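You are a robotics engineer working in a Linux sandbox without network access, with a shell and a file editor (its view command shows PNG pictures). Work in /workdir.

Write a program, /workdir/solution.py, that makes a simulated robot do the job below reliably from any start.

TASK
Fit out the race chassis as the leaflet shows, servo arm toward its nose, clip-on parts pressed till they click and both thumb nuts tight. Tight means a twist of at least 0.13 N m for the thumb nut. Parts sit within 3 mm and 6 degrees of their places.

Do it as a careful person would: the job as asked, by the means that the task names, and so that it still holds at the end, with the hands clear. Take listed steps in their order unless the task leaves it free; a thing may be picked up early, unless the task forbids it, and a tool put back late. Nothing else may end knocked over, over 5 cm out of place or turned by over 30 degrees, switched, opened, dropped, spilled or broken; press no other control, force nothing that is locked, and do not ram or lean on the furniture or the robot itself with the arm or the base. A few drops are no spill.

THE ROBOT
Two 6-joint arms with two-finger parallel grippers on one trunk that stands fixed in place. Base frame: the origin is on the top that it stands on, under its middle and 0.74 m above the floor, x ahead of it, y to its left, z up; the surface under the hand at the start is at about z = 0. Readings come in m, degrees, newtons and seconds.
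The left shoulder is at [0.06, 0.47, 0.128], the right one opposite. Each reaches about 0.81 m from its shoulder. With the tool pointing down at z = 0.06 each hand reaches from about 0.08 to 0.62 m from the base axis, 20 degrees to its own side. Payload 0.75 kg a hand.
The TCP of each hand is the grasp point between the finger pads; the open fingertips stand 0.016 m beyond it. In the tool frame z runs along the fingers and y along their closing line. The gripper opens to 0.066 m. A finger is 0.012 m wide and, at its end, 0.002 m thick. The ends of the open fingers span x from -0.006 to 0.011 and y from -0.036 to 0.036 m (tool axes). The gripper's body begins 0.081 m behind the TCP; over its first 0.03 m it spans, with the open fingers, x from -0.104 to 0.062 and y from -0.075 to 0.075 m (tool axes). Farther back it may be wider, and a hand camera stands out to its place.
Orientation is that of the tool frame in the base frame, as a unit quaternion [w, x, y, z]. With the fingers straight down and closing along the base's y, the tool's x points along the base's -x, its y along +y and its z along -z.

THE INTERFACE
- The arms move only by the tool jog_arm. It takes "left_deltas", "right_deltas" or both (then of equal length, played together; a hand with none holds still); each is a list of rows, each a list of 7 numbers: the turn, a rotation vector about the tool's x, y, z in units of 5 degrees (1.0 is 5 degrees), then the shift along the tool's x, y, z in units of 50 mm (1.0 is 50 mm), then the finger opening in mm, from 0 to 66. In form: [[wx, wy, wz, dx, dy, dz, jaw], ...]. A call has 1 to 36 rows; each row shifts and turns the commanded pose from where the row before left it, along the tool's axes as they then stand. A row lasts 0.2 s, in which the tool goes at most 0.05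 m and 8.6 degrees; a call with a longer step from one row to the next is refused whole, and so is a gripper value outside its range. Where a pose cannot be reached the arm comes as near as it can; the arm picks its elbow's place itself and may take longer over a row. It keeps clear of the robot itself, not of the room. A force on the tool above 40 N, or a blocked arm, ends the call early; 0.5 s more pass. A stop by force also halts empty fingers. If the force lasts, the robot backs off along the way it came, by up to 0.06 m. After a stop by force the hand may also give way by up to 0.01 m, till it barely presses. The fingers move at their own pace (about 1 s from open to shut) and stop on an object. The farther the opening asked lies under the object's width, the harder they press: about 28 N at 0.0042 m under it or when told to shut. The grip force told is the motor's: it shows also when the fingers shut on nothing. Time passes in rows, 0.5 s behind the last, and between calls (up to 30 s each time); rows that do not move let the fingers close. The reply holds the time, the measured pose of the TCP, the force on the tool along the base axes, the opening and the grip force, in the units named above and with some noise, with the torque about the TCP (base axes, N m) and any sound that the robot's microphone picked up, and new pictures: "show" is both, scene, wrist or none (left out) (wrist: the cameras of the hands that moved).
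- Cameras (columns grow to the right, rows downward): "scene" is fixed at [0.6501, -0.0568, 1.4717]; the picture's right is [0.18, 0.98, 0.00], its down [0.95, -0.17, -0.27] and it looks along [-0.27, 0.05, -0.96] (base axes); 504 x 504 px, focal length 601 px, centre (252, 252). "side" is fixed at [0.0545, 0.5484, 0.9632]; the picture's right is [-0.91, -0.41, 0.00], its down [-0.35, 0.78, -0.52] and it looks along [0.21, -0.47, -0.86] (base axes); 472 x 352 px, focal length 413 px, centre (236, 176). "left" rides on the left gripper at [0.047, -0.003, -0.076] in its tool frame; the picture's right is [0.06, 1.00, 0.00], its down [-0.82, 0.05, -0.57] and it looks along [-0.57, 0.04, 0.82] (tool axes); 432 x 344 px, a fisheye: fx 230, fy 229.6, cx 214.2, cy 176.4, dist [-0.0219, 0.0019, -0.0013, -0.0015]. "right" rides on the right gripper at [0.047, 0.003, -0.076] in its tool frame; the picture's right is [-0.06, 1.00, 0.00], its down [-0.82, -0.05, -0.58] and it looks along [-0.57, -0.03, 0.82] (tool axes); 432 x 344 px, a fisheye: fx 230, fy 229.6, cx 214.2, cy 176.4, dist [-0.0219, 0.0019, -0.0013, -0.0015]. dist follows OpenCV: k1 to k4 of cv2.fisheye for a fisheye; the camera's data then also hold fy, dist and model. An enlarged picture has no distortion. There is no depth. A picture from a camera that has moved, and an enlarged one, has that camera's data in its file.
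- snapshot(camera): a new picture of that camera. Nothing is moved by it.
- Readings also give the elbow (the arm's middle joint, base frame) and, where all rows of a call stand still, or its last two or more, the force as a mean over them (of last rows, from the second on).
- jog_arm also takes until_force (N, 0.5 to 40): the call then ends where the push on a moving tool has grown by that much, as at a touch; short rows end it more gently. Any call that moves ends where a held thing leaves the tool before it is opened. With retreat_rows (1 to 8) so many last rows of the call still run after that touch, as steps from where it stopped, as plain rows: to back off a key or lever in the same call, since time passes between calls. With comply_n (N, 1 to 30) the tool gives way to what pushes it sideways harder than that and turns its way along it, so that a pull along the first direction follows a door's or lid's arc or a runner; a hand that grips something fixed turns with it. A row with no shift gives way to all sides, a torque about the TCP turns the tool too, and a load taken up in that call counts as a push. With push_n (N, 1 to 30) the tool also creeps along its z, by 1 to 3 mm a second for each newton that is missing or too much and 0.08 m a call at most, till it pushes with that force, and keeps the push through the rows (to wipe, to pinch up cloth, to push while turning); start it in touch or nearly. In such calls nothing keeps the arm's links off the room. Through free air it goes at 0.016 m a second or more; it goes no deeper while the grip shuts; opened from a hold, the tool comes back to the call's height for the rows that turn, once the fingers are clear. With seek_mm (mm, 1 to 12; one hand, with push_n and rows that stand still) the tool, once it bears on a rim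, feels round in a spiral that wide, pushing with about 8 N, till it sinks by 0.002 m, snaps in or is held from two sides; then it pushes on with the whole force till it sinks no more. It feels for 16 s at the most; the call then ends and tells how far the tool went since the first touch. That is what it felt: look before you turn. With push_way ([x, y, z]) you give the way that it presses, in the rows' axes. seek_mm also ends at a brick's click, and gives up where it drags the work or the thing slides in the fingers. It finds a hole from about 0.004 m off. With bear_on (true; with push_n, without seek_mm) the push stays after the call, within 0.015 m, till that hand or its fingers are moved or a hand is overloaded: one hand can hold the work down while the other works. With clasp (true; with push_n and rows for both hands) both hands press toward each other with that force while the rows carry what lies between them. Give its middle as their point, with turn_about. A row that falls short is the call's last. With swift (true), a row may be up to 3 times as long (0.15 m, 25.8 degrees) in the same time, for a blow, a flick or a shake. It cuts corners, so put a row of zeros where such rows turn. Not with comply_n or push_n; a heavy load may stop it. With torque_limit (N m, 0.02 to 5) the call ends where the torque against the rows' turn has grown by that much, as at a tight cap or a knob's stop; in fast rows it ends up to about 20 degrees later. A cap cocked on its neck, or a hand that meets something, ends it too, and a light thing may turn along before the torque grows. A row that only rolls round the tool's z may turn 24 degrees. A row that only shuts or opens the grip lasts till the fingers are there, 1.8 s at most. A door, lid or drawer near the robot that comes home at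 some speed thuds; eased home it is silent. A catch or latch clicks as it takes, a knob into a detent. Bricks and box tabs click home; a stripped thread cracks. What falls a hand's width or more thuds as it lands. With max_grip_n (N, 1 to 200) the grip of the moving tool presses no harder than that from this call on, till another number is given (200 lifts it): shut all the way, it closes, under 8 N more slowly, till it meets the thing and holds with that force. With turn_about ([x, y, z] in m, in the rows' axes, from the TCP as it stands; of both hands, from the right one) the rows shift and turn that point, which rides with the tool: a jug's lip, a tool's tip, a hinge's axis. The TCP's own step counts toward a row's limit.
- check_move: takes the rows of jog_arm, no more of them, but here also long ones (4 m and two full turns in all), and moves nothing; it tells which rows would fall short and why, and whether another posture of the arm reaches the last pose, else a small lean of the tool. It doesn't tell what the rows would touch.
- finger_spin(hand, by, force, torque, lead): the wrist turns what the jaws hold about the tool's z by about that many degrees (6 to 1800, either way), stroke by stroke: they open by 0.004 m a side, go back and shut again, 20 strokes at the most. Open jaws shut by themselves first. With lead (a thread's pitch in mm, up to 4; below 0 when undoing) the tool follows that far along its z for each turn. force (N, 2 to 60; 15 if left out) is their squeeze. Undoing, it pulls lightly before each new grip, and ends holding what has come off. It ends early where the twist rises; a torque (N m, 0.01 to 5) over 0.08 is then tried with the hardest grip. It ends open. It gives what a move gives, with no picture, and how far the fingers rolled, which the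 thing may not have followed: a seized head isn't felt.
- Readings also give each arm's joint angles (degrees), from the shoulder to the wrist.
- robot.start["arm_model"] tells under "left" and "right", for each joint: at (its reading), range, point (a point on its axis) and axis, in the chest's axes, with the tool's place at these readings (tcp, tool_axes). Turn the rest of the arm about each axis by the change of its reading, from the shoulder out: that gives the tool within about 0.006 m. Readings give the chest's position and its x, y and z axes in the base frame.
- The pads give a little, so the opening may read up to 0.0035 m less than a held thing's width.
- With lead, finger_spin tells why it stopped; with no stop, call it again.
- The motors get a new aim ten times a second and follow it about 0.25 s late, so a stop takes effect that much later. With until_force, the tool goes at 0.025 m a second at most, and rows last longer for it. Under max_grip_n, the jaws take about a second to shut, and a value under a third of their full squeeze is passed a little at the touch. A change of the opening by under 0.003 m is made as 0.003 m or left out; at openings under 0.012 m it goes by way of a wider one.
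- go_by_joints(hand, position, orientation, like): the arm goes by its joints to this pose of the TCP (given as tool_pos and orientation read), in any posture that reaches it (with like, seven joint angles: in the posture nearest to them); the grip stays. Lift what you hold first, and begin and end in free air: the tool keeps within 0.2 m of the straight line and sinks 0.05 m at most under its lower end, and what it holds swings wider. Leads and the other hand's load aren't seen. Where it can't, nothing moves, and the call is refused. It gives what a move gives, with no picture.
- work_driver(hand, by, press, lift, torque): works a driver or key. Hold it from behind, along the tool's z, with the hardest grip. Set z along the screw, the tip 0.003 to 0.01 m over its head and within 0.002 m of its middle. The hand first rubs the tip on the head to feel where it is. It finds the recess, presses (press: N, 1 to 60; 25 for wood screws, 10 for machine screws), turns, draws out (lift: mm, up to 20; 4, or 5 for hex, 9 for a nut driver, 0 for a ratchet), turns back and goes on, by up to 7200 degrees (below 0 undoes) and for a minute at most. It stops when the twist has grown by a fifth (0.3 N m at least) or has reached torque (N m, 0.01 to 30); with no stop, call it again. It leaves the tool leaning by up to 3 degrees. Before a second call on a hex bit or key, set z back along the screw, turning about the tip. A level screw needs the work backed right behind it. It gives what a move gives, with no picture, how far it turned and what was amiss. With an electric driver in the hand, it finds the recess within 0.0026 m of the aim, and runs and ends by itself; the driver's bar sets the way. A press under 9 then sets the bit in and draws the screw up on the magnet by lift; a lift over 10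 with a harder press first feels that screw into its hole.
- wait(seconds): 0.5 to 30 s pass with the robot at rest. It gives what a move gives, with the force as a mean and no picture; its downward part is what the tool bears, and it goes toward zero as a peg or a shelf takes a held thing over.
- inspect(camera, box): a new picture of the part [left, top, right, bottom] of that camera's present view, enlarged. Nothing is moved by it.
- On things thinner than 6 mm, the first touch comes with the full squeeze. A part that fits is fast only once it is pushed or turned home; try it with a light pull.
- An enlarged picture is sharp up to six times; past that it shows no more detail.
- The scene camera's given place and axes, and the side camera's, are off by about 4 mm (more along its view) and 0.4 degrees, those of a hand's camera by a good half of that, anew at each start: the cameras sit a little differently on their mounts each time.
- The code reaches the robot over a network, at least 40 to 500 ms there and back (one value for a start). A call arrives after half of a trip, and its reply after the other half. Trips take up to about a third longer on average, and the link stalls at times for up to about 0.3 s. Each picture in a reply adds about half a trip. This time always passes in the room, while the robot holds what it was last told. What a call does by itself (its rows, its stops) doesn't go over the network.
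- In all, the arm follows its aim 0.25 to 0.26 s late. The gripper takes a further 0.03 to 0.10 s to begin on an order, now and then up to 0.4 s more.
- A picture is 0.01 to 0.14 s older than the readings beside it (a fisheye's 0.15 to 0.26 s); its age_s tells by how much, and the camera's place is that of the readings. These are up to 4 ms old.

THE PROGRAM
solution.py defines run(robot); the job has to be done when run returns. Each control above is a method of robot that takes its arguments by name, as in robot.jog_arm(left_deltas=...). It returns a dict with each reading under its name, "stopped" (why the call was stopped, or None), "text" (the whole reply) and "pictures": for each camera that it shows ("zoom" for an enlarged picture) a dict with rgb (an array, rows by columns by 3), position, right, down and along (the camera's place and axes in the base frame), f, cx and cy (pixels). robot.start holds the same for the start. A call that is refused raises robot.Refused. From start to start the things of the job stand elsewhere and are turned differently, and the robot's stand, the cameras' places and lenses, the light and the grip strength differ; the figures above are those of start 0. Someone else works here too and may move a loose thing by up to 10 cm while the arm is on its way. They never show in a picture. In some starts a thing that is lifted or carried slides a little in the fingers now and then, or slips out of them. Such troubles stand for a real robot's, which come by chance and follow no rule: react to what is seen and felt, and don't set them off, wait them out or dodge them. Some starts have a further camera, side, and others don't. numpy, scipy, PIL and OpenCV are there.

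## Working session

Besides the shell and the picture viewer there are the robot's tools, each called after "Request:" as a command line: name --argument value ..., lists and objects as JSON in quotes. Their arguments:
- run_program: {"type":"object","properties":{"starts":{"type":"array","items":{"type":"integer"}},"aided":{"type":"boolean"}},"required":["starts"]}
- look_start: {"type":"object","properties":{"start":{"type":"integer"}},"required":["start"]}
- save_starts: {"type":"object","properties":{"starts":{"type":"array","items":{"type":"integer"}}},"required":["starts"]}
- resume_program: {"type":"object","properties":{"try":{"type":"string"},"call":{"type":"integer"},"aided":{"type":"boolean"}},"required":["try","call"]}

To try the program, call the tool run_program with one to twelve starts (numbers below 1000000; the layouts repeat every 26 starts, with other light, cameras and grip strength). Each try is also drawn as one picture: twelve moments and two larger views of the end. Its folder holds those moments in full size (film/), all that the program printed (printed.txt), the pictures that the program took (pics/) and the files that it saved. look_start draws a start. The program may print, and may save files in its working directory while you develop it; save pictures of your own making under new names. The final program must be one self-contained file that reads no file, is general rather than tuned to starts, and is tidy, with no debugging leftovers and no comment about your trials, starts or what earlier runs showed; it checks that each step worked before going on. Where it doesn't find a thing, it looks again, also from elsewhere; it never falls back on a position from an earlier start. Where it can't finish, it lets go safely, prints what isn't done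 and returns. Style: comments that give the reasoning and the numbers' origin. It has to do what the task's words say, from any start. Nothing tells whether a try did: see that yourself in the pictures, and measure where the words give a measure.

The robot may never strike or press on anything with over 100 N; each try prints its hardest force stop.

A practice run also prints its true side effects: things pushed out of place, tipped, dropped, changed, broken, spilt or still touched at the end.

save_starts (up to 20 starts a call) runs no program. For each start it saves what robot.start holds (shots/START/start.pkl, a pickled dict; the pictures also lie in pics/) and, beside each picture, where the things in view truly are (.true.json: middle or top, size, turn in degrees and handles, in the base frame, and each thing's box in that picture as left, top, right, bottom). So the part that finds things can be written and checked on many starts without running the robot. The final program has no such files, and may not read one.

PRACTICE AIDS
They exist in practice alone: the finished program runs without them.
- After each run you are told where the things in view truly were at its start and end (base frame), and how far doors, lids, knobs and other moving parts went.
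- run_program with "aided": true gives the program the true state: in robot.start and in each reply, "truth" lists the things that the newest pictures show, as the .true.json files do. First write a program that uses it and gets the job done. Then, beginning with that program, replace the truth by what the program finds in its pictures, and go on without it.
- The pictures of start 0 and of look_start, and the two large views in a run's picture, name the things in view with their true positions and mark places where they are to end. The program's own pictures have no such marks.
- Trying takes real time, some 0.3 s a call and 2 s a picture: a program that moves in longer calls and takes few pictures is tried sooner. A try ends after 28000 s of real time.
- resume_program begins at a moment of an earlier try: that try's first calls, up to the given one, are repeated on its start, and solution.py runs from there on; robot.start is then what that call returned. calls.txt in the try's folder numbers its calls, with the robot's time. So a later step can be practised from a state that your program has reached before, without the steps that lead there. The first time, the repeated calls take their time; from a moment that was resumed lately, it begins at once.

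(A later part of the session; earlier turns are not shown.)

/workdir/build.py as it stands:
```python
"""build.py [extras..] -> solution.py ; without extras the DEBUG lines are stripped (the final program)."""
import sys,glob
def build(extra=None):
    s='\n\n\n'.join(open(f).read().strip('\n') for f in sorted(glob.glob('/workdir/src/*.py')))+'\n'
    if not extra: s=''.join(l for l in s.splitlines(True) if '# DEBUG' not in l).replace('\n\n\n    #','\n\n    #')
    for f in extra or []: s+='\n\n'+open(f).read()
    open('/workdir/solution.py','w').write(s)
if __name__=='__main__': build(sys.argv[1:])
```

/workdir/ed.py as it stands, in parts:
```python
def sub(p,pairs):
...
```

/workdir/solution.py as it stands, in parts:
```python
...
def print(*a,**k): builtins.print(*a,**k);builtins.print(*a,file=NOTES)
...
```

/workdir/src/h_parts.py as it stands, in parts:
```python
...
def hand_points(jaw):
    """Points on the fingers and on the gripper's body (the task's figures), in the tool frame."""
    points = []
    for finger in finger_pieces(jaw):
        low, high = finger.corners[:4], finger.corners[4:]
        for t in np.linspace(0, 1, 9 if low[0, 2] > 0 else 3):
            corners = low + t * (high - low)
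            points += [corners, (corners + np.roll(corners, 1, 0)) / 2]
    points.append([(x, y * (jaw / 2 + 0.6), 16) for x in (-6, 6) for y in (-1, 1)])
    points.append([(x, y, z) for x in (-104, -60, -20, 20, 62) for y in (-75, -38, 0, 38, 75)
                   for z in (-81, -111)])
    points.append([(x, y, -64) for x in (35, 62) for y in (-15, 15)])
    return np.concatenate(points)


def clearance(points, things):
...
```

```bash
cd /workdir && export OMP_NUM_THREADS=1 OPENBLAS_NUM_THREADS=1 && cat > /tmp/e5.py <<'EOF'
from ed import sub
sub('src/h_parts.py',[('''    points.append([(x, y, -64) for x in (35, 62) for y in (-15, 15)])
''','''    points.append([(x, y, -64) for x in (35, 62) for y in (-15, 15)])
    # The robot won't take the gripper's sides as near its own shoulder as these figures would allow.
    points.append([(0, y, -100) for y in (-95, 95)])
''')])
EOF
PYTHONPATH=. python /tmp/e5.py && python t42.py up 140 | tail -5; (python t42.py side 42 "servo arm,nut,clamp,heat sink,battery,fan") > /tmp/side_after.txt 2>&1; grep "BAD\|bad" /tmp/side_after.txt; diff <(sed 's/ [0-9]*s$//' /tmp/side_before.txt | head -42) <(sed 's/ [0-9]*s$//' /tmp/side_after.txt | head -42)
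```

```text
bad 0 of 140
bad 0 of 42
7c7
< 6 OK  375 -115 servo arm [-78. 448.] l c18 w13 2>2 t90 | r c12 w32 30>41 t20 | l c1 w16 10>10 seat
---
> 6 OK  375 -115 servo arm [-78. 448.] l c18 w13 2>2 t90 | l c12 w32 30>41 t20 | l c1 w16 10>10 seat
17c17
< 16 OK  375 35 battery [  13. -307.] r c21 w25 45>45 t90 | r c10 w47 35>35 t20 | l c2 w47 0>0 seat
---
> 16 OK  375 35 battery [  13. -307.] r c21 w25 45>45 t90 | r c10 w47 25>45 t20 | l c2 w47 0>0 seat
22c22
< 21 OK  325 -15 heat sink [-122. -432.] r c14 w44 10>10 t90 | r c9 w44 35>35 t20 | r c0 w44 0>0 seat
---
> 21 OK  325 -15 heat sink [-122. -432.] r c14 w44 20>20 t90 | r c9 w44 35>35 t20 | r c0 w44 0>0 seat
35c35
< 34 OK  375 -15 battery [ -22. -328.] r c22 w25 45>45 t90 | r c10 w47 45>45 seat
---
> 34 OK  375 -15 battery [ -22. -328.] r c22 w25 45>45 t90 | l c10 w47 45>45 seat
41c41
< 40 OK  375 35 battery [  25. -294.] r c21 w25 45>45 t90 | r c10 w47 35>35 t20 | l c2 w47 0>0 seat
---
> 40 OK  375 35 battery [  25. -294.] r c21 w25 45>45 t90 | r c10 w47 25>45 t20 | l c2 w47 0>0 seat
```

```bash
cd /workdir && python build.py rec.py
```

```text
(no output)
```

Request:
run_program --starts '[154,155,158,161,163,170,171,93,144,103]'

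```text
start 154: the program ran to its end; ended at 1886 s after 978 calls; force stops 0; side effects: none; picture: runs/058_start154/film.png
truly, at the start (base frame, m): steering servo middle [0.296, 0.261, 0.028], turned 89.0 degrees; radio receiver middle [0.306, 0.326, 0.014], turned -108.0 degrees; speed controller middle [0.425, 0.244, 0.017], turned -91.0 degrees; brushless motor middle [0.285, -0.371, 0.024], turned -90.0 degrees; race battery middle [0.256, -0.291, 0.019], turned 110.0 degrees; battery brace middle [0.413, -0.4, 0.014], turned -162.0 degrees; buggy wing middle [0.461, -0.288, 0.02], turned -90.0 degrees; servo arm middle [0.361, 0.246, 0.013], turned -91.0 degrees; receiver cover middle [0.364, 0.299, 0.017], turned 11.0 degrees; cooling fan middle [0.513, 0.237, 0.012], turned 19.0 degrees; heat sink middle [0.52, -0.41, 0.022], turned 4.0 degrees; thumb nut middle [0.464, 0.303, 0.013], turned -100.0 degrees; thumb nut middle [0.44, 0.378, 0.009], turned 179.0 degrees; wing clamp middle [0.498, 0.337, 0.013], turned -91.0 degrees; race chassis middle [0.375, -0.015, 0.052], turned -90.0 degrees; set-up jig middle [0.375, -0.004, 0.007], turned -90.0 degrees
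truly, at the end (base frame, m): steering servo middle [0.374, 0.097, 0.05], turned -90.0 degrees; radio receiver middle [0.346, 0.053, 0.036], turned -90.0 degrees; speed controller middle [0.404, 0.052, 0.039], turned -90.0 degrees; brushless motor middle [0.367, -0.078, 0.046], turned -90.0 degrees; race battery middle [0.374, -0.016, 0.041], turned -90.0 degrees; battery brace middle [0.374, -0.016, 0.06], turned 89.0 degrees; buggy wing middle [0.374, -0.204, 0.101], turned -90.0 degrees; servo arm middle [0.384, 0.105, 0.074], turned -90.0 degrees; receiver cover middle [0.346, 0.052, 0.039], turned -90.0 degrees; cooling fan middle [0.404, 0.052, 0.053], turned 0.0 degrees; heat sink middle [0.374, -0.078, 0.055], turned -90.0 degrees; thumb nut middle [0.314, -0.016, 0.063], turned 118.0 degrees; thumb nut middle [0.434, -0.016, 0.063], turned 72.0 degrees; wing clamp middle [0.374, -0.192, 0.097], turned -90.0 degrees; sensor plug middle [0.284, 0.485, 0.006], turned 90.0 degrees; sensor plug middle [0.284, 0.527, 0.006], turned 90.0 degrees
speed controller: it isn't where it was; trying again
The chassis is fitted out.
cpu 239 calls 979

start 155: the program ran to its end; ended at 1922 s after 980 calls; force stops 0; side effects: none; picture: runs/058_start155/film.png
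truly, at the start (base frame, m): steering servo middle [0.334, 0.384, 0.026], turned -174.0 degrees; radio receiver middle [0.213, 0.376, 0.014], turned -148.0 degrees; speed controller middle [0.216, 0.222, 0.017], turned -12.0 degrees; brushless motor middle [0.249, -0.38, 0.024], turned -91.0 degrees; race battery middle [0.232, -0.273, 0.019], turned 110.0 degrees; battery brace middle [0.523, -0.373, 0.014], turned 75.0 degrees; buggy wing middle [0.382, -0.279, 0.02], turned 97.0 degrees; servo arm middle [0.271, 0.275, 0.013], turned -99.0 degrees; receiver cover middle [0.402, 0.225, 0.017], turned -100.0 degrees; cooling fan middle [0.459, 0.305, 0.011], turned -175.0 degrees; heat sink middle [0.341, -0.382, 0.022], turned -91.0 degrees; thumb nut middle [0.451, 0.226, 0.013], turned -69.0 degrees; thumb nut middle [0.341, 0.207, 0.009], turned -115.0 degrees; wing clamp middle [0.4, 0.378, 0.012], turned 133.0 degrees; race chassis middle [0.325, -0.015, 0.052], turned -90.0 degrees; set-up jig middle [0.325, -0.004, 0.007], turned -90.0 degrees
truly, at the end (base frame, m): steering servo middle [0.325, 0.098, 0.05], turned -90.0 degrees; radio receiver middle [0.296, 0.054, 0.036], turned -90.0 degrees; speed controller middle [0.354, 0.054, 0.039], turned -90.0 degrees; brushless motor middle [0.318, -0.076, 0.046], turned -90.0 degrees; race battery middle [0.325, -0.014, 0.041], turned -90.0 degrees; battery brace middle [0.325, -0.013, 0.06], turned 90.0 degrees; buggy wing middle [0.325, -0.202, 0.101], turned -90.0 degrees; servo arm middle [0.335, 0.106, 0.074], turned -90.0 degrees; receiver cover middle [0.296, 0.054, 0.039], turned 90.0 degrees; cooling fan middle [0.354, 0.054, 0.053], turned -90.0 degrees; heat sink middle [0.325, -0.076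, 0.055], turned -90.0 degrees; thumb nut middle [0.265, -0.014, 0.063], turned 149.0 degrees; thumb nut middle [0.385, -0.014, 0.063], turned -36.0 degrees; wing clamp middle [0.325, -0.19, 0.097], turned 90.0 degrees; sensor plug middle [0.234, 0.485, 0.006], turned 90.0 degrees; sensor plug middle [0.234, 0.527, 0.006], turned 90.0 degrees
receiver: out of reach; trying again
The chassis is fitted out.
cpu 186 calls 981

start 158: the program ran to its end; ended at 2139 s after 1051 calls; force stops 0; side effects: none; picture: runs/058_start158/film.png
truly, at the start (base frame, m): steering servo middle [0.231, 0.255, 0.028], turned -95.0 degrees; radio receiver middle [0.231, 0.213, 0.012], turned -167.0 degrees; speed controller middle [0.383, 0.245, 0.017], turned 162.0 degrees; brushless motor middle [0.212, -0.372, 0.024], turned -89.0 degrees; race battery middle [0.246, -0.269, 0.019], turned -92.0 degrees; battery brace middle [0.353, -0.401, 0.014], turned -163.0 degrees; buggy wing middle [0.387, -0.287, 0.02], turned -89.0 degrees; servo arm middle [0.485, 0.255, 0.006], turned -90.0 degrees; receiver cover middle [0.299, 0.384, 0.015], turned -129.0 degrees; cooling fan middle [0.366, 0.322, 0.012], turned -95.0 degrees; heat sink middle [0.413, -0.413, 0.019], turned -107.0 degrees; thumb nut middle [0.418, 0.315, 0.013], turned 13.0 degrees; thumb nut middle [0.327, 0.247, 0.013], turned 90.0 degrees; wing clamp middle [0.468, 0.334, 0.013], turned -148.0 degrees; race chassis middle [0.325, -0.015, 0.052], turned -90.0 degrees; set-up jig middle [0.325, -0.004, 0.007], turned -90.0 degrees
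truly, at the end (base frame, m): steering servo middle [0.324, 0.099, 0.05], turned -90.0 degrees; radio receiver middle [0.295, 0.055, 0.036], turned -91.0 degrees; speed controller middle [0.353, 0.055, 0.039], turned 90.0 degrees; brushless motor middle [0.317, -0.075, 0.046], turned -90.0 degrees; race battery middle [0.325, -0.014, 0.041], turned -90.0 degrees; battery brace middle [0.324, -0.013, 0.06], turned -90.0 degrees; buggy wing middle [0.323, -0.202, 0.101], turned -90.0 degrees; servo arm middle [0.334, 0.107, 0.074], turned -90.0 degrees; receiver cover middle [0.295, 0.055, 0.039], turned 90.0 degrees; cooling fan middle [0.353, 0.055, 0.053], turned 180.0 degrees; heat sink middle [0.324, -0.076, 0.055], turned 90.0 degrees; thumb nut middle [0.264, -0.013, 0.063], turned -5.0 degrees; thumb nut middle [0.384, -0.014, 0.063], turned 172.0 degrees; wing clamp middle [0.324, -0.19, 0.097], turned -90.0 degrees; sensor plug middle [0.234, 0.485, 0.006], turned 90.0 degrees; sensor plug middle [0.234, 0.527, 0.006], turned 90.0 degrees
receiver: stopped in row 3 (left hand): the held thing left the tool; the commanded pose is now the measured one; trying again
servo: stopped in row 7 (left hand): the held thing left the tool; the commanded pose is now the measured one; trying again
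The chassis is fitted out.
cpu 641 calls 1052

start 161: the program ran to its end; ended at 2350 s after 1138 calls; force stops 0; side effects: none; picture: runs/058_start161/film.png
truly, at the start (base frame, m): steering servo middle [0.283, 0.318, 0.028], turned -123.0 degrees; radio receiver middle [0.263, 0.414, 0.014], turned 95.0 degrees; speed controller middle [0.388, 0.308, 0.017], turned 54.0 degrees; brushless motor middle [0.279, -0.323, 0.024], turned 94.0 degrees; race battery middle [0.243, -0.218, 0.018], turned 108.0 degrees; battery brace middle [0.429, -0.367, 0.013], turned -172.0 degrees; buggy wing middle [0.578, -0.283, 0.019], turned 146.0 degrees; servo arm middle [0.278, 0.251, 0.006], turned -14.0 degrees; receiver cover middle [0.332, 0.375, 0.017], turned -92.0 degrees; cooling fan middle [0.402, 0.374, 0.012], turned -92.0 degrees; heat sink middle [0.409, -0.253, 0.022], turned -14.0 degrees; thumb nut middle [0.523, 0.291, 0.009], turned 90.0 degrees; thumb nut middle [0.471, 0.34, 0.013], turned -92.0 degrees; wing clamp middle [0.479, 0.391, 0.013], turned -92.0 degrees; race chassis middle [0.375, 0.035, 0.052], turned -90.0 degrees; set-up jig middle [0.375, 0.046, 0.007], turned -90.0 degrees
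truly, at the end (base frame, m): steering servo middle [0.374, 0.149, 0.05], turned -90.0 degrees; radio receiver middle [0.345, 0.105, 0.036], turned -90.0 degrees; speed controller middle [0.404, 0.104, 0.039], turned -90.0 degrees; brushless motor middle [0.368, -0.026, 0.046], turned -90.0 degrees; race battery middle [0.374, 0.036, 0.041], turned -90.0 degrees; battery brace middle [0.374, 0.036, 0.06], turned 90.0 degrees; buggy wing middle [0.375, -0.152, 0.101], turned -90.0 degrees; servo arm middle [0.384, 0.157, 0.074], turned -90.0 degrees; receiver cover middle [0.346, 0.105, 0.039], turned -90.0 degrees; cooling fan middle [0.404, 0.104, 0.053], turned 180.0 degrees; heat sink middle [0.375, -0.025, 0.055], turned 90.0 degrees; thumb nut middle [0.315, 0.037, 0.063], turned -25.0 degrees; thumb nut middle [0.435, 0.037, 0.063], turned 132.0 degrees; wing clamp middle [0.375, -0.139, 0.097], turned -90.0 degrees; sensor plug middle [0.284, 0.535, 0.006], turned 90.0 degrees; sensor plug middle [0.284, 0.577, 0.006], turned 90.0 degrees
servo arm: stopped in row 4 (left hand): the held thing left the tool; the commanded pose is now the measured one; trying again
brace: it isn't where it was; trying again
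The chassis is fitted out.
cpu 306 calls 1139

start 163: the program ran to its end; ended at 1941 s after 948 calls; force stops 0; side effects: none; picture: runs/058_start163/film.png
truly, at the start (base frame, m): steering servo middle [0.251, 0.304, 0.028], turned 52.0 degrees; radio receiver middle [0.321, 0.214, 0.012], turned 175.0 degrees; speed controller middle [0.398, 0.232, 0.017], turned -100.0 degrees; brushless motor middle [0.234, -0.371, 0.024], turned -90.0 degrees; race battery middle [0.253, -0.288, 0.019], turned -90.0 degrees; battery brace middle [0.381, -0.428, 0.008], turned 86.0 degrees; buggy wing middle [0.411, -0.288, 0.02], turned -90.0 degrees; servo arm middle [0.321, 0.269, 0.013], turned 11.0 degrees; receiver cover middle [0.224, 0.382, 0.015], turned -102.0 degrees; cooling fan middle [0.376, 0.34, 0.012], turned -85.0 degrees; heat sink middle [0.468, -0.364, 0.022], turned 61.0 degrees; thumb nut middle [0.277, 0.377, 0.013], turned -22.0 degrees; thumb nut middle [0.36, 0.288, 0.013], turned 86.0 degrees; wing clamp middle [0.344, 0.379, 0.013], turned 83.0 degrees; race chassis middle [0.325, -0.015, 0.052], turned -90.0 degrees; set-up jig middle [0.325, -0.004, 0.007], turned -90.0 degrees
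truly, at the end (base frame, m): steering servo middle [0.324, 0.099, 0.05], turned -90.0 degrees; radio receiver middle [0.296, 0.054, 0.036], turned -91.0 degrees; speed controller middle [0.354, 0.054, 0.039], turned 90.0 degrees; brushless motor middle [0.317, -0.076, 0.046], turned -90.0 degrees; race battery middle [0.325, -0.014, 0.041], turned -90.0 degrees; battery brace middle [0.325, -0.014, 0.06], turned 90.0 degrees; buggy wing middle [0.324, -0.202, 0.101], turned -90.0 degrees; servo arm middle [0.334, 0.106, 0.074], turned -90.0 degrees; receiver cover middle [0.296, 0.054, 0.039], turned -90.0 degrees; cooling fan middle [0.354, 0.054, 0.053], turned 180.0 degrees; heat sink middle [0.324, -0.076, 0.055], turned 90.0 degrees; thumb nut middle [0.264, -0.014, 0.063], turned -164.0 degrees; thumb nut middle [0.384, -0.014, 0.063], turned -167.0 degrees; wing clamp middle [0.324, -0.19, 0.097], turned 90.0 degrees; sensor plug middle [0.235, 0.485, 0.006], turned 90.0 degrees; sensor plug middle [0.235, 0.527, 0.006], turned 90.0 degrees
receiver: the fingers don't get round it; trying again
The chassis is fitted out.
cpu 153 calls 949

start 170: the program ran to its end; ended at 2324 s after 970 calls; force stops 0; side effects: none; picture: runs/058_start170/film.png
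truly, at the start (base frame, m): steering servo middle [0.439, 0.367, 0.028], turned 141.0 degrees; radio receiver middle [0.217, 0.364, 0.014], turned -87.0 degrees; speed controller middle [0.464, 0.274, 0.017], turned -48.0 degrees; brushless motor middle [0.264, -0.341, 0.024], turned -93.0 degrees; race battery middle [0.235, -0.249, 0.019], turned 36.0 degrees; battery brace middle [0.495, -0.372, 0.014], turned 174.0 degrees; buggy wing middle [0.45, -0.256, 0.02], turned 87.0 degrees; servo arm middle [0.269, 0.263, 0.013], turned -56.0 degrees; receiver cover middle [0.283, 0.37, 0.017], turned -87.0 degrees; cooling fan middle [0.368, 0.432, 0.01], turned -159.0 degrees; heat sink middle [0.355, -0.318, 0.022], turned 163.0 degrees; thumb nut middle [0.219, 0.424, 0.008], turned 52.0 degrees; thumb nut middle [0.318, 0.279, 0.013], turned 18.0 degrees; wing clamp middle [0.437, 0.448, 0.008], turned 84.0 degrees; race chassis middle [0.325, 0.035, 0.052], turned -90.0 degrees; radio parts board middle [0.331, 0.341, 0.003], turned -87.0 degrees
truly, at the end (base frame, m): steering servo middle [0.324, 0.15, 0.05], turned -90.0 degrees; radio receiver middle [0.295, 0.105, 0.036], turned -90.0 degrees; speed controller middle [0.353, 0.105, 0.039], turned 90.0 degrees; brushless motor middle [0.317, -0.025, 0.046], turned -90.0 degrees; race battery middle [0.324, 0.037, 0.041], turned -90.0 degrees; battery brace middle [0.324, 0.037, 0.06], turned -90.0 degrees; buggy wing middle [0.324, -0.151, 0.101], turned -90.0 degrees; servo arm middle [0.334, 0.158, 0.074], turned -89.0 degrees; receiver cover middle [0.295, 0.105, 0.039], turned -90.0 degrees; cooling fan middle [0.353, 0.105, 0.053], turned 0.0 degrees; heat sink middle [0.324, -0.025, 0.055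], turned 90.0 degrees; thumb nut middle [0.264, 0.037, 0.063], turned 107.0 degrees; thumb nut middle [0.384, 0.037, 0.063], turned -138.0 degrees; wing clamp middle [0.324, -0.139, 0.097], turned -90.0 degrees; sensor plug middle [0.234, 0.535, 0.006], turned 90.0 degrees; sensor plug middle [0.234, 0.577, 0.006], turned 90.0 degrees
The chassis is fitted out.
cpu 232 calls 971

start 171: the program ran to its end; ended at 1685 s after 905 calls; force stops 0; side effects: none; picture: runs/058_start171/film.png
truly, at the start (base frame, m): steering servo middle [0.233, 0.32, 0.028], turned -82.0 degrees; radio receiver middle [0.324, 0.429, 0.012], turned -159.0 degrees; speed controller middle [0.383, 0.317, 0.017], turned -13.0 degrees; brushless motor middle [0.234, -0.321, 0.024], turned -90.0 degrees; race battery middle [0.207, -0.222, 0.019], turned -106.0 degrees; battery brace middle [0.301, -0.307, 0.014], turned -177.0 degrees; buggy wing middle [0.411, -0.238, 0.02], turned -90.0 degrees; servo arm middle [0.403, 0.38, 0.013], turned 161.0 degrees; receiver cover middle [0.3, 0.371, 0.017], turned -88.0 degrees; cooling fan middle [0.463, 0.308, 0.012], turned 13.0 degrees; heat sink middle [0.429, -0.373, 0.019], turned -61.0 degrees; thumb nut middle [0.231, 0.383, 0.013], turned -10.0 degrees; thumb nut middle [0.435, 0.257, 0.009], turned -179.0 degrees; wing clamp middle [0.461, 0.387, 0.013], turned -60.0 degrees; race chassis middle [0.325, 0.035, 0.052], turned -90.0 degrees; radio parts board middle [0.347, 0.34, 0.003], turned -88.0 degrees
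truly, at the end (base frame, m): steering servo middle [0.324, 0.149, 0.05], turned -90.0 degrees; radio receiver middle [0.295, 0.105, 0.036], turned -91.0 degrees; speed controller middle [0.354, 0.105, 0.039], turned -90.0 degrees; brushless motor middle [0.317, -0.025, 0.046], turned -90.0 degrees; race battery middle [0.324, 0.037, 0.041], turned -90.0 degrees; battery brace middle [0.325, 0.036, 0.06], turned 90.0 degrees; buggy wing middle [0.323, -0.152, 0.101], turned -90.0 degrees; servo arm middle [0.334, 0.157, 0.074], turned -90.0 degrees; receiver cover middle [0.295, 0.105, 0.039], turned -91.0 degrees; cooling fan middle [0.354, 0.105, 0.053], turned 180.0 degrees; heat sink middle [0.324, -0.025, 0.055], turned -90.0 degrees; thumb nut middle [0.384, 0.036, 0.063], turned -106.0 degrees; thumb nut middle [0.264, 0.037, 0.063], turned 97.0 degrees; wing clamp middle [0.324, -0.139, 0.097], turned 90.0 degrees; sensor plug middle [0.235, 0.535, 0.006], turned 90.0 degrees; sensor plug middle [0.235, 0.577, 0.006], turned 90.0 degrees
The chassis is fitted out.
cpu 147 calls 906

start 93: the program ran to its end; ended at 1924 s after 996 calls; force stops 0; side effects: none; picture: runs/058_start93/film.png
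truly, at the start (base frame, m): steering servo middle [0.233, 0.32, 0.028], turned -82.0 degrees; radio receiver middle [0.324, 0.429, 0.012], turned -159.0 degrees; speed controller middle [0.383, 0.317, 0.017], turned -13.0 degrees; brushless motor middle [0.235, -0.321, 0.024], turned -90.0 degrees; race battery middle [0.207, -0.222, 0.019], turned -106.0 degrees; battery brace middle [0.301, -0.307, 0.014], turned -177.0 degrees; buggy wing middle [0.411, -0.238, 0.02], turned -90.0 degrees; servo arm middle [0.403, 0.38, 0.013], turned 161.0 degrees; receiver cover middle [0.3, 0.371, 0.017], turned -88.0 degrees; cooling fan middle [0.463, 0.308, 0.012], turned 13.0 degrees; heat sink middle [0.429, -0.373, 0.019], turned -61.0 degrees; thumb nut middle [0.231, 0.384, 0.013], turned -10.0 degrees; thumb nut middle [0.435, 0.257, 0.009], turned -179.0 degrees; wing clamp middle [0.461, 0.387, 0.013], turned -60.0 degrees; race chassis middle [0.325, 0.035, 0.052], turned -90.0 degrees; set-up jig middle [0.325, 0.046, 0.007], turned -90.0 degrees
truly, at the end (base frame, m): steering servo middle [0.323, 0.15, 0.05], turned -90.0 degrees; radio receiver middle [0.294, 0.106, 0.036], turned -90.0 degrees; speed controller middle [0.352, 0.106, 0.039], turned -90.0 degrees; brushless motor middle [0.318, -0.024, 0.046], turned -90.0 degrees; race battery middle [0.323, 0.037, 0.041], turned -90.0 degrees; battery brace middle [0.323, 0.037, 0.06], turned 90.0 degrees; buggy wing middle [0.324, -0.151, 0.101], turned -90.0 degrees; servo arm middle [0.333, 0.158, 0.074], turned -90.0 degrees; receiver cover middle [0.295, 0.106, 0.039], turned -90.0 degrees; cooling fan middle [0.352, 0.106, 0.053], turned 0.0 degrees; heat sink middle [0.324, -0.024, 0.055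], turned -90.0 degrees; thumb nut middle [0.384, 0.038, 0.063], turned -108.0 degrees; thumb nut middle [0.264, 0.038, 0.063], turned -142.0 degrees; wing clamp middle [0.324, -0.138, 0.097], turned -90.0 degrees; sensor plug middle [0.234, 0.535, 0.006], turned 90.0 degrees; sensor plug middle [0.234, 0.577, 0.006], turned 90.0 degrees
The chassis is fitted out.
cpu 217 calls 997

start 144: the program ran to its end; ended at 1918 s after 941 calls; force stops 0; side effects: none; picture: runs/058_start144/film.png
truly, at the start (base frame, m): steering servo middle [0.44, 0.367, 0.028], turned 141.0 degrees; radio receiver middle [0.217, 0.364, 0.014], turned -87.0 degrees; speed controller middle [0.464, 0.274, 0.017], turned -49.0 degrees; brushless motor middle [0.264, -0.342, 0.024], turned -93.0 degrees; race battery middle [0.235, -0.249, 0.019], turned 36.0 degrees; battery brace middle [0.495, -0.372, 0.014], turned 174.0 degrees; buggy wing middle [0.45, -0.257, 0.02], turned 87.0 degrees; servo arm middle [0.269, 0.263, 0.013], turned -56.0 degrees; receiver cover middle [0.283, 0.37, 0.017], turned -87.0 degrees; cooling fan middle [0.368, 0.432, 0.01], turned -159.0 degrees; heat sink middle [0.355, -0.318, 0.022], turned 163.0 degrees; thumb nut middle [0.219, 0.424, 0.008], turned 52.0 degrees; thumb nut middle [0.318, 0.279, 0.013], turned 18.0 degrees; wing clamp middle [0.437, 0.448, 0.008], turned 84.0 degrees; race chassis middle [0.325, 0.035, 0.052], turned -90.0 degrees; set-up jig middle [0.325, 0.046, 0.007], turned -90.0 degrees
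truly, at the end (base frame, m): steering servo middle [0.323, 0.15, 0.05], turned -90.0 degrees; radio receiver middle [0.295, 0.106, 0.036], turned -90.0 degrees; speed controller middle [0.353, 0.106, 0.039], turned 90.0 degrees; brushless motor middle [0.317, -0.024, 0.046], turned -90.0 degrees; race battery middle [0.323, 0.038, 0.041], turned -90.0 degrees; battery brace middle [0.323, 0.038, 0.06], turned 90.0 degrees; buggy wing middle [0.324, -0.15, 0.101], turned -90.0 degrees; servo arm middle [0.333, 0.158, 0.074], turned -90.0 degrees; receiver cover middle [0.295, 0.106, 0.039], turned -90.0 degrees; cooling fan middle [0.353, 0.106, 0.053], turned 0.0 degrees; heat sink middle [0.324, -0.024, 0.055], turned 90.0 degrees; thumb nut middle [0.264, 0.038, 0.063], turned -155.0 degrees; thumb nut middle [0.384, 0.038, 0.063], turned -20.0 degrees; wing clamp middle [0.324, -0.138, 0.097], turned -90.0 degrees; sensor plug middle [0.235, 0.535, 0.006], turned 90.0 degrees; sensor plug middle [0.235, 0.577, 0.006], turned 90.0 degrees
clamp: it isn't where it was; trying again
The chassis is fitted out.
cpu 201 calls 942

start 103: the program ran to its end; ended at 2163 s after 956 calls; force stops 0; side effects: none; picture: runs/058_start103/film.png
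truly, at the start (base frame, m): steering servo middle [0.334, 0.384, 0.026], turned -174.0 degrees; radio receiver middle [0.213, 0.376, 0.014], turned -148.0 degrees; speed controller middle [0.216, 0.221, 0.017], turned -12.0 degrees; brushless motor middle [0.249, -0.38, 0.024], turned -91.0 degrees; race battery middle [0.232, -0.273, 0.019], turned 110.0 degrees; battery brace middle [0.523, -0.373, 0.014], turned 75.0 degrees; buggy wing middle [0.382, -0.279, 0.02], turned 97.0 degrees; servo arm middle [0.271, 0.275, 0.013], turned -99.0 degrees; receiver cover middle [0.402, 0.225, 0.017], turned -100.0 degrees; cooling fan middle [0.459, 0.305, 0.011], turned -175.0 degrees; heat sink middle [0.341, -0.382, 0.022], turned -91.0 degrees; thumb nut middle [0.451, 0.226, 0.013], turned -69.0 degrees; thumb nut middle [0.341, 0.207, 0.009], turned -116.0 degrees; wing clamp middle [0.401, 0.378, 0.012], turned 133.0 degrees; race chassis middle [0.325, -0.015, 0.052], turned -90.0 degrees; set-up jig middle [0.325, -0.004, 0.007], turned -90.0 degrees
truly, at the end (base frame, m): steering servo middle [0.325, 0.098, 0.05], turned -90.0 degrees; radio receiver middle [0.296, 0.054, 0.036], turned -90.0 degrees; speed controller middle [0.354, 0.054, 0.039], turned -90.0 degrees; brushless motor middle [0.318, -0.076, 0.046], turned -90.0 degrees; race battery middle [0.325, -0.013, 0.041], turned -90.0 degrees; battery brace middle [0.326, -0.013, 0.06], turned 90.0 degrees; buggy wing middle [0.325, -0.202, 0.101], turned -90.0 degrees; servo arm middle [0.334, 0.106, 0.074], turned -88.0 degrees; receiver cover middle [0.296, 0.054, 0.039], turned 90.0 degrees; cooling fan middle [0.354, 0.054, 0.053], turned -90.0 degrees; heat sink middle [0.325, -0.076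, 0.055], turned -90.0 degrees; thumb nut middle [0.385, -0.014, 0.063], turned -160.0 degrees; thumb nut middle [0.265, -0.014, 0.063], turned -52.0 degrees; wing clamp middle [0.325, -0.19, 0.097], turned 90.0 degrees; sensor plug middle [0.235, 0.485, 0.006], turned 90.0 degrees; sensor plug middle [0.235, 0.527, 0.006], turned 90.0 degrees
The chassis is fitted out.
cpu 161 calls 957
```

```bash
cd /workdir && export OMP_NUM_THREADS=1 OPENBLAS_NUM_THREADS=1 && python build.py && wc solution.py && awk 'length>110' solution.py | wc -l && grep -n -i -E "debug|TODO|pickle|open\(|imwrite|truth" solution.py | head; python -c "import solution; print('ok')"; cp solution.py /tmp/solution_059.py; rm -rf /tmp/src_ctx13a; cp -r src /tmp/src_ctx13a
```

```text
  2522  16278 126140 solution.py
0
237:        """Distance of points from the shape; a little short of the truth off its edges."""
ok
```

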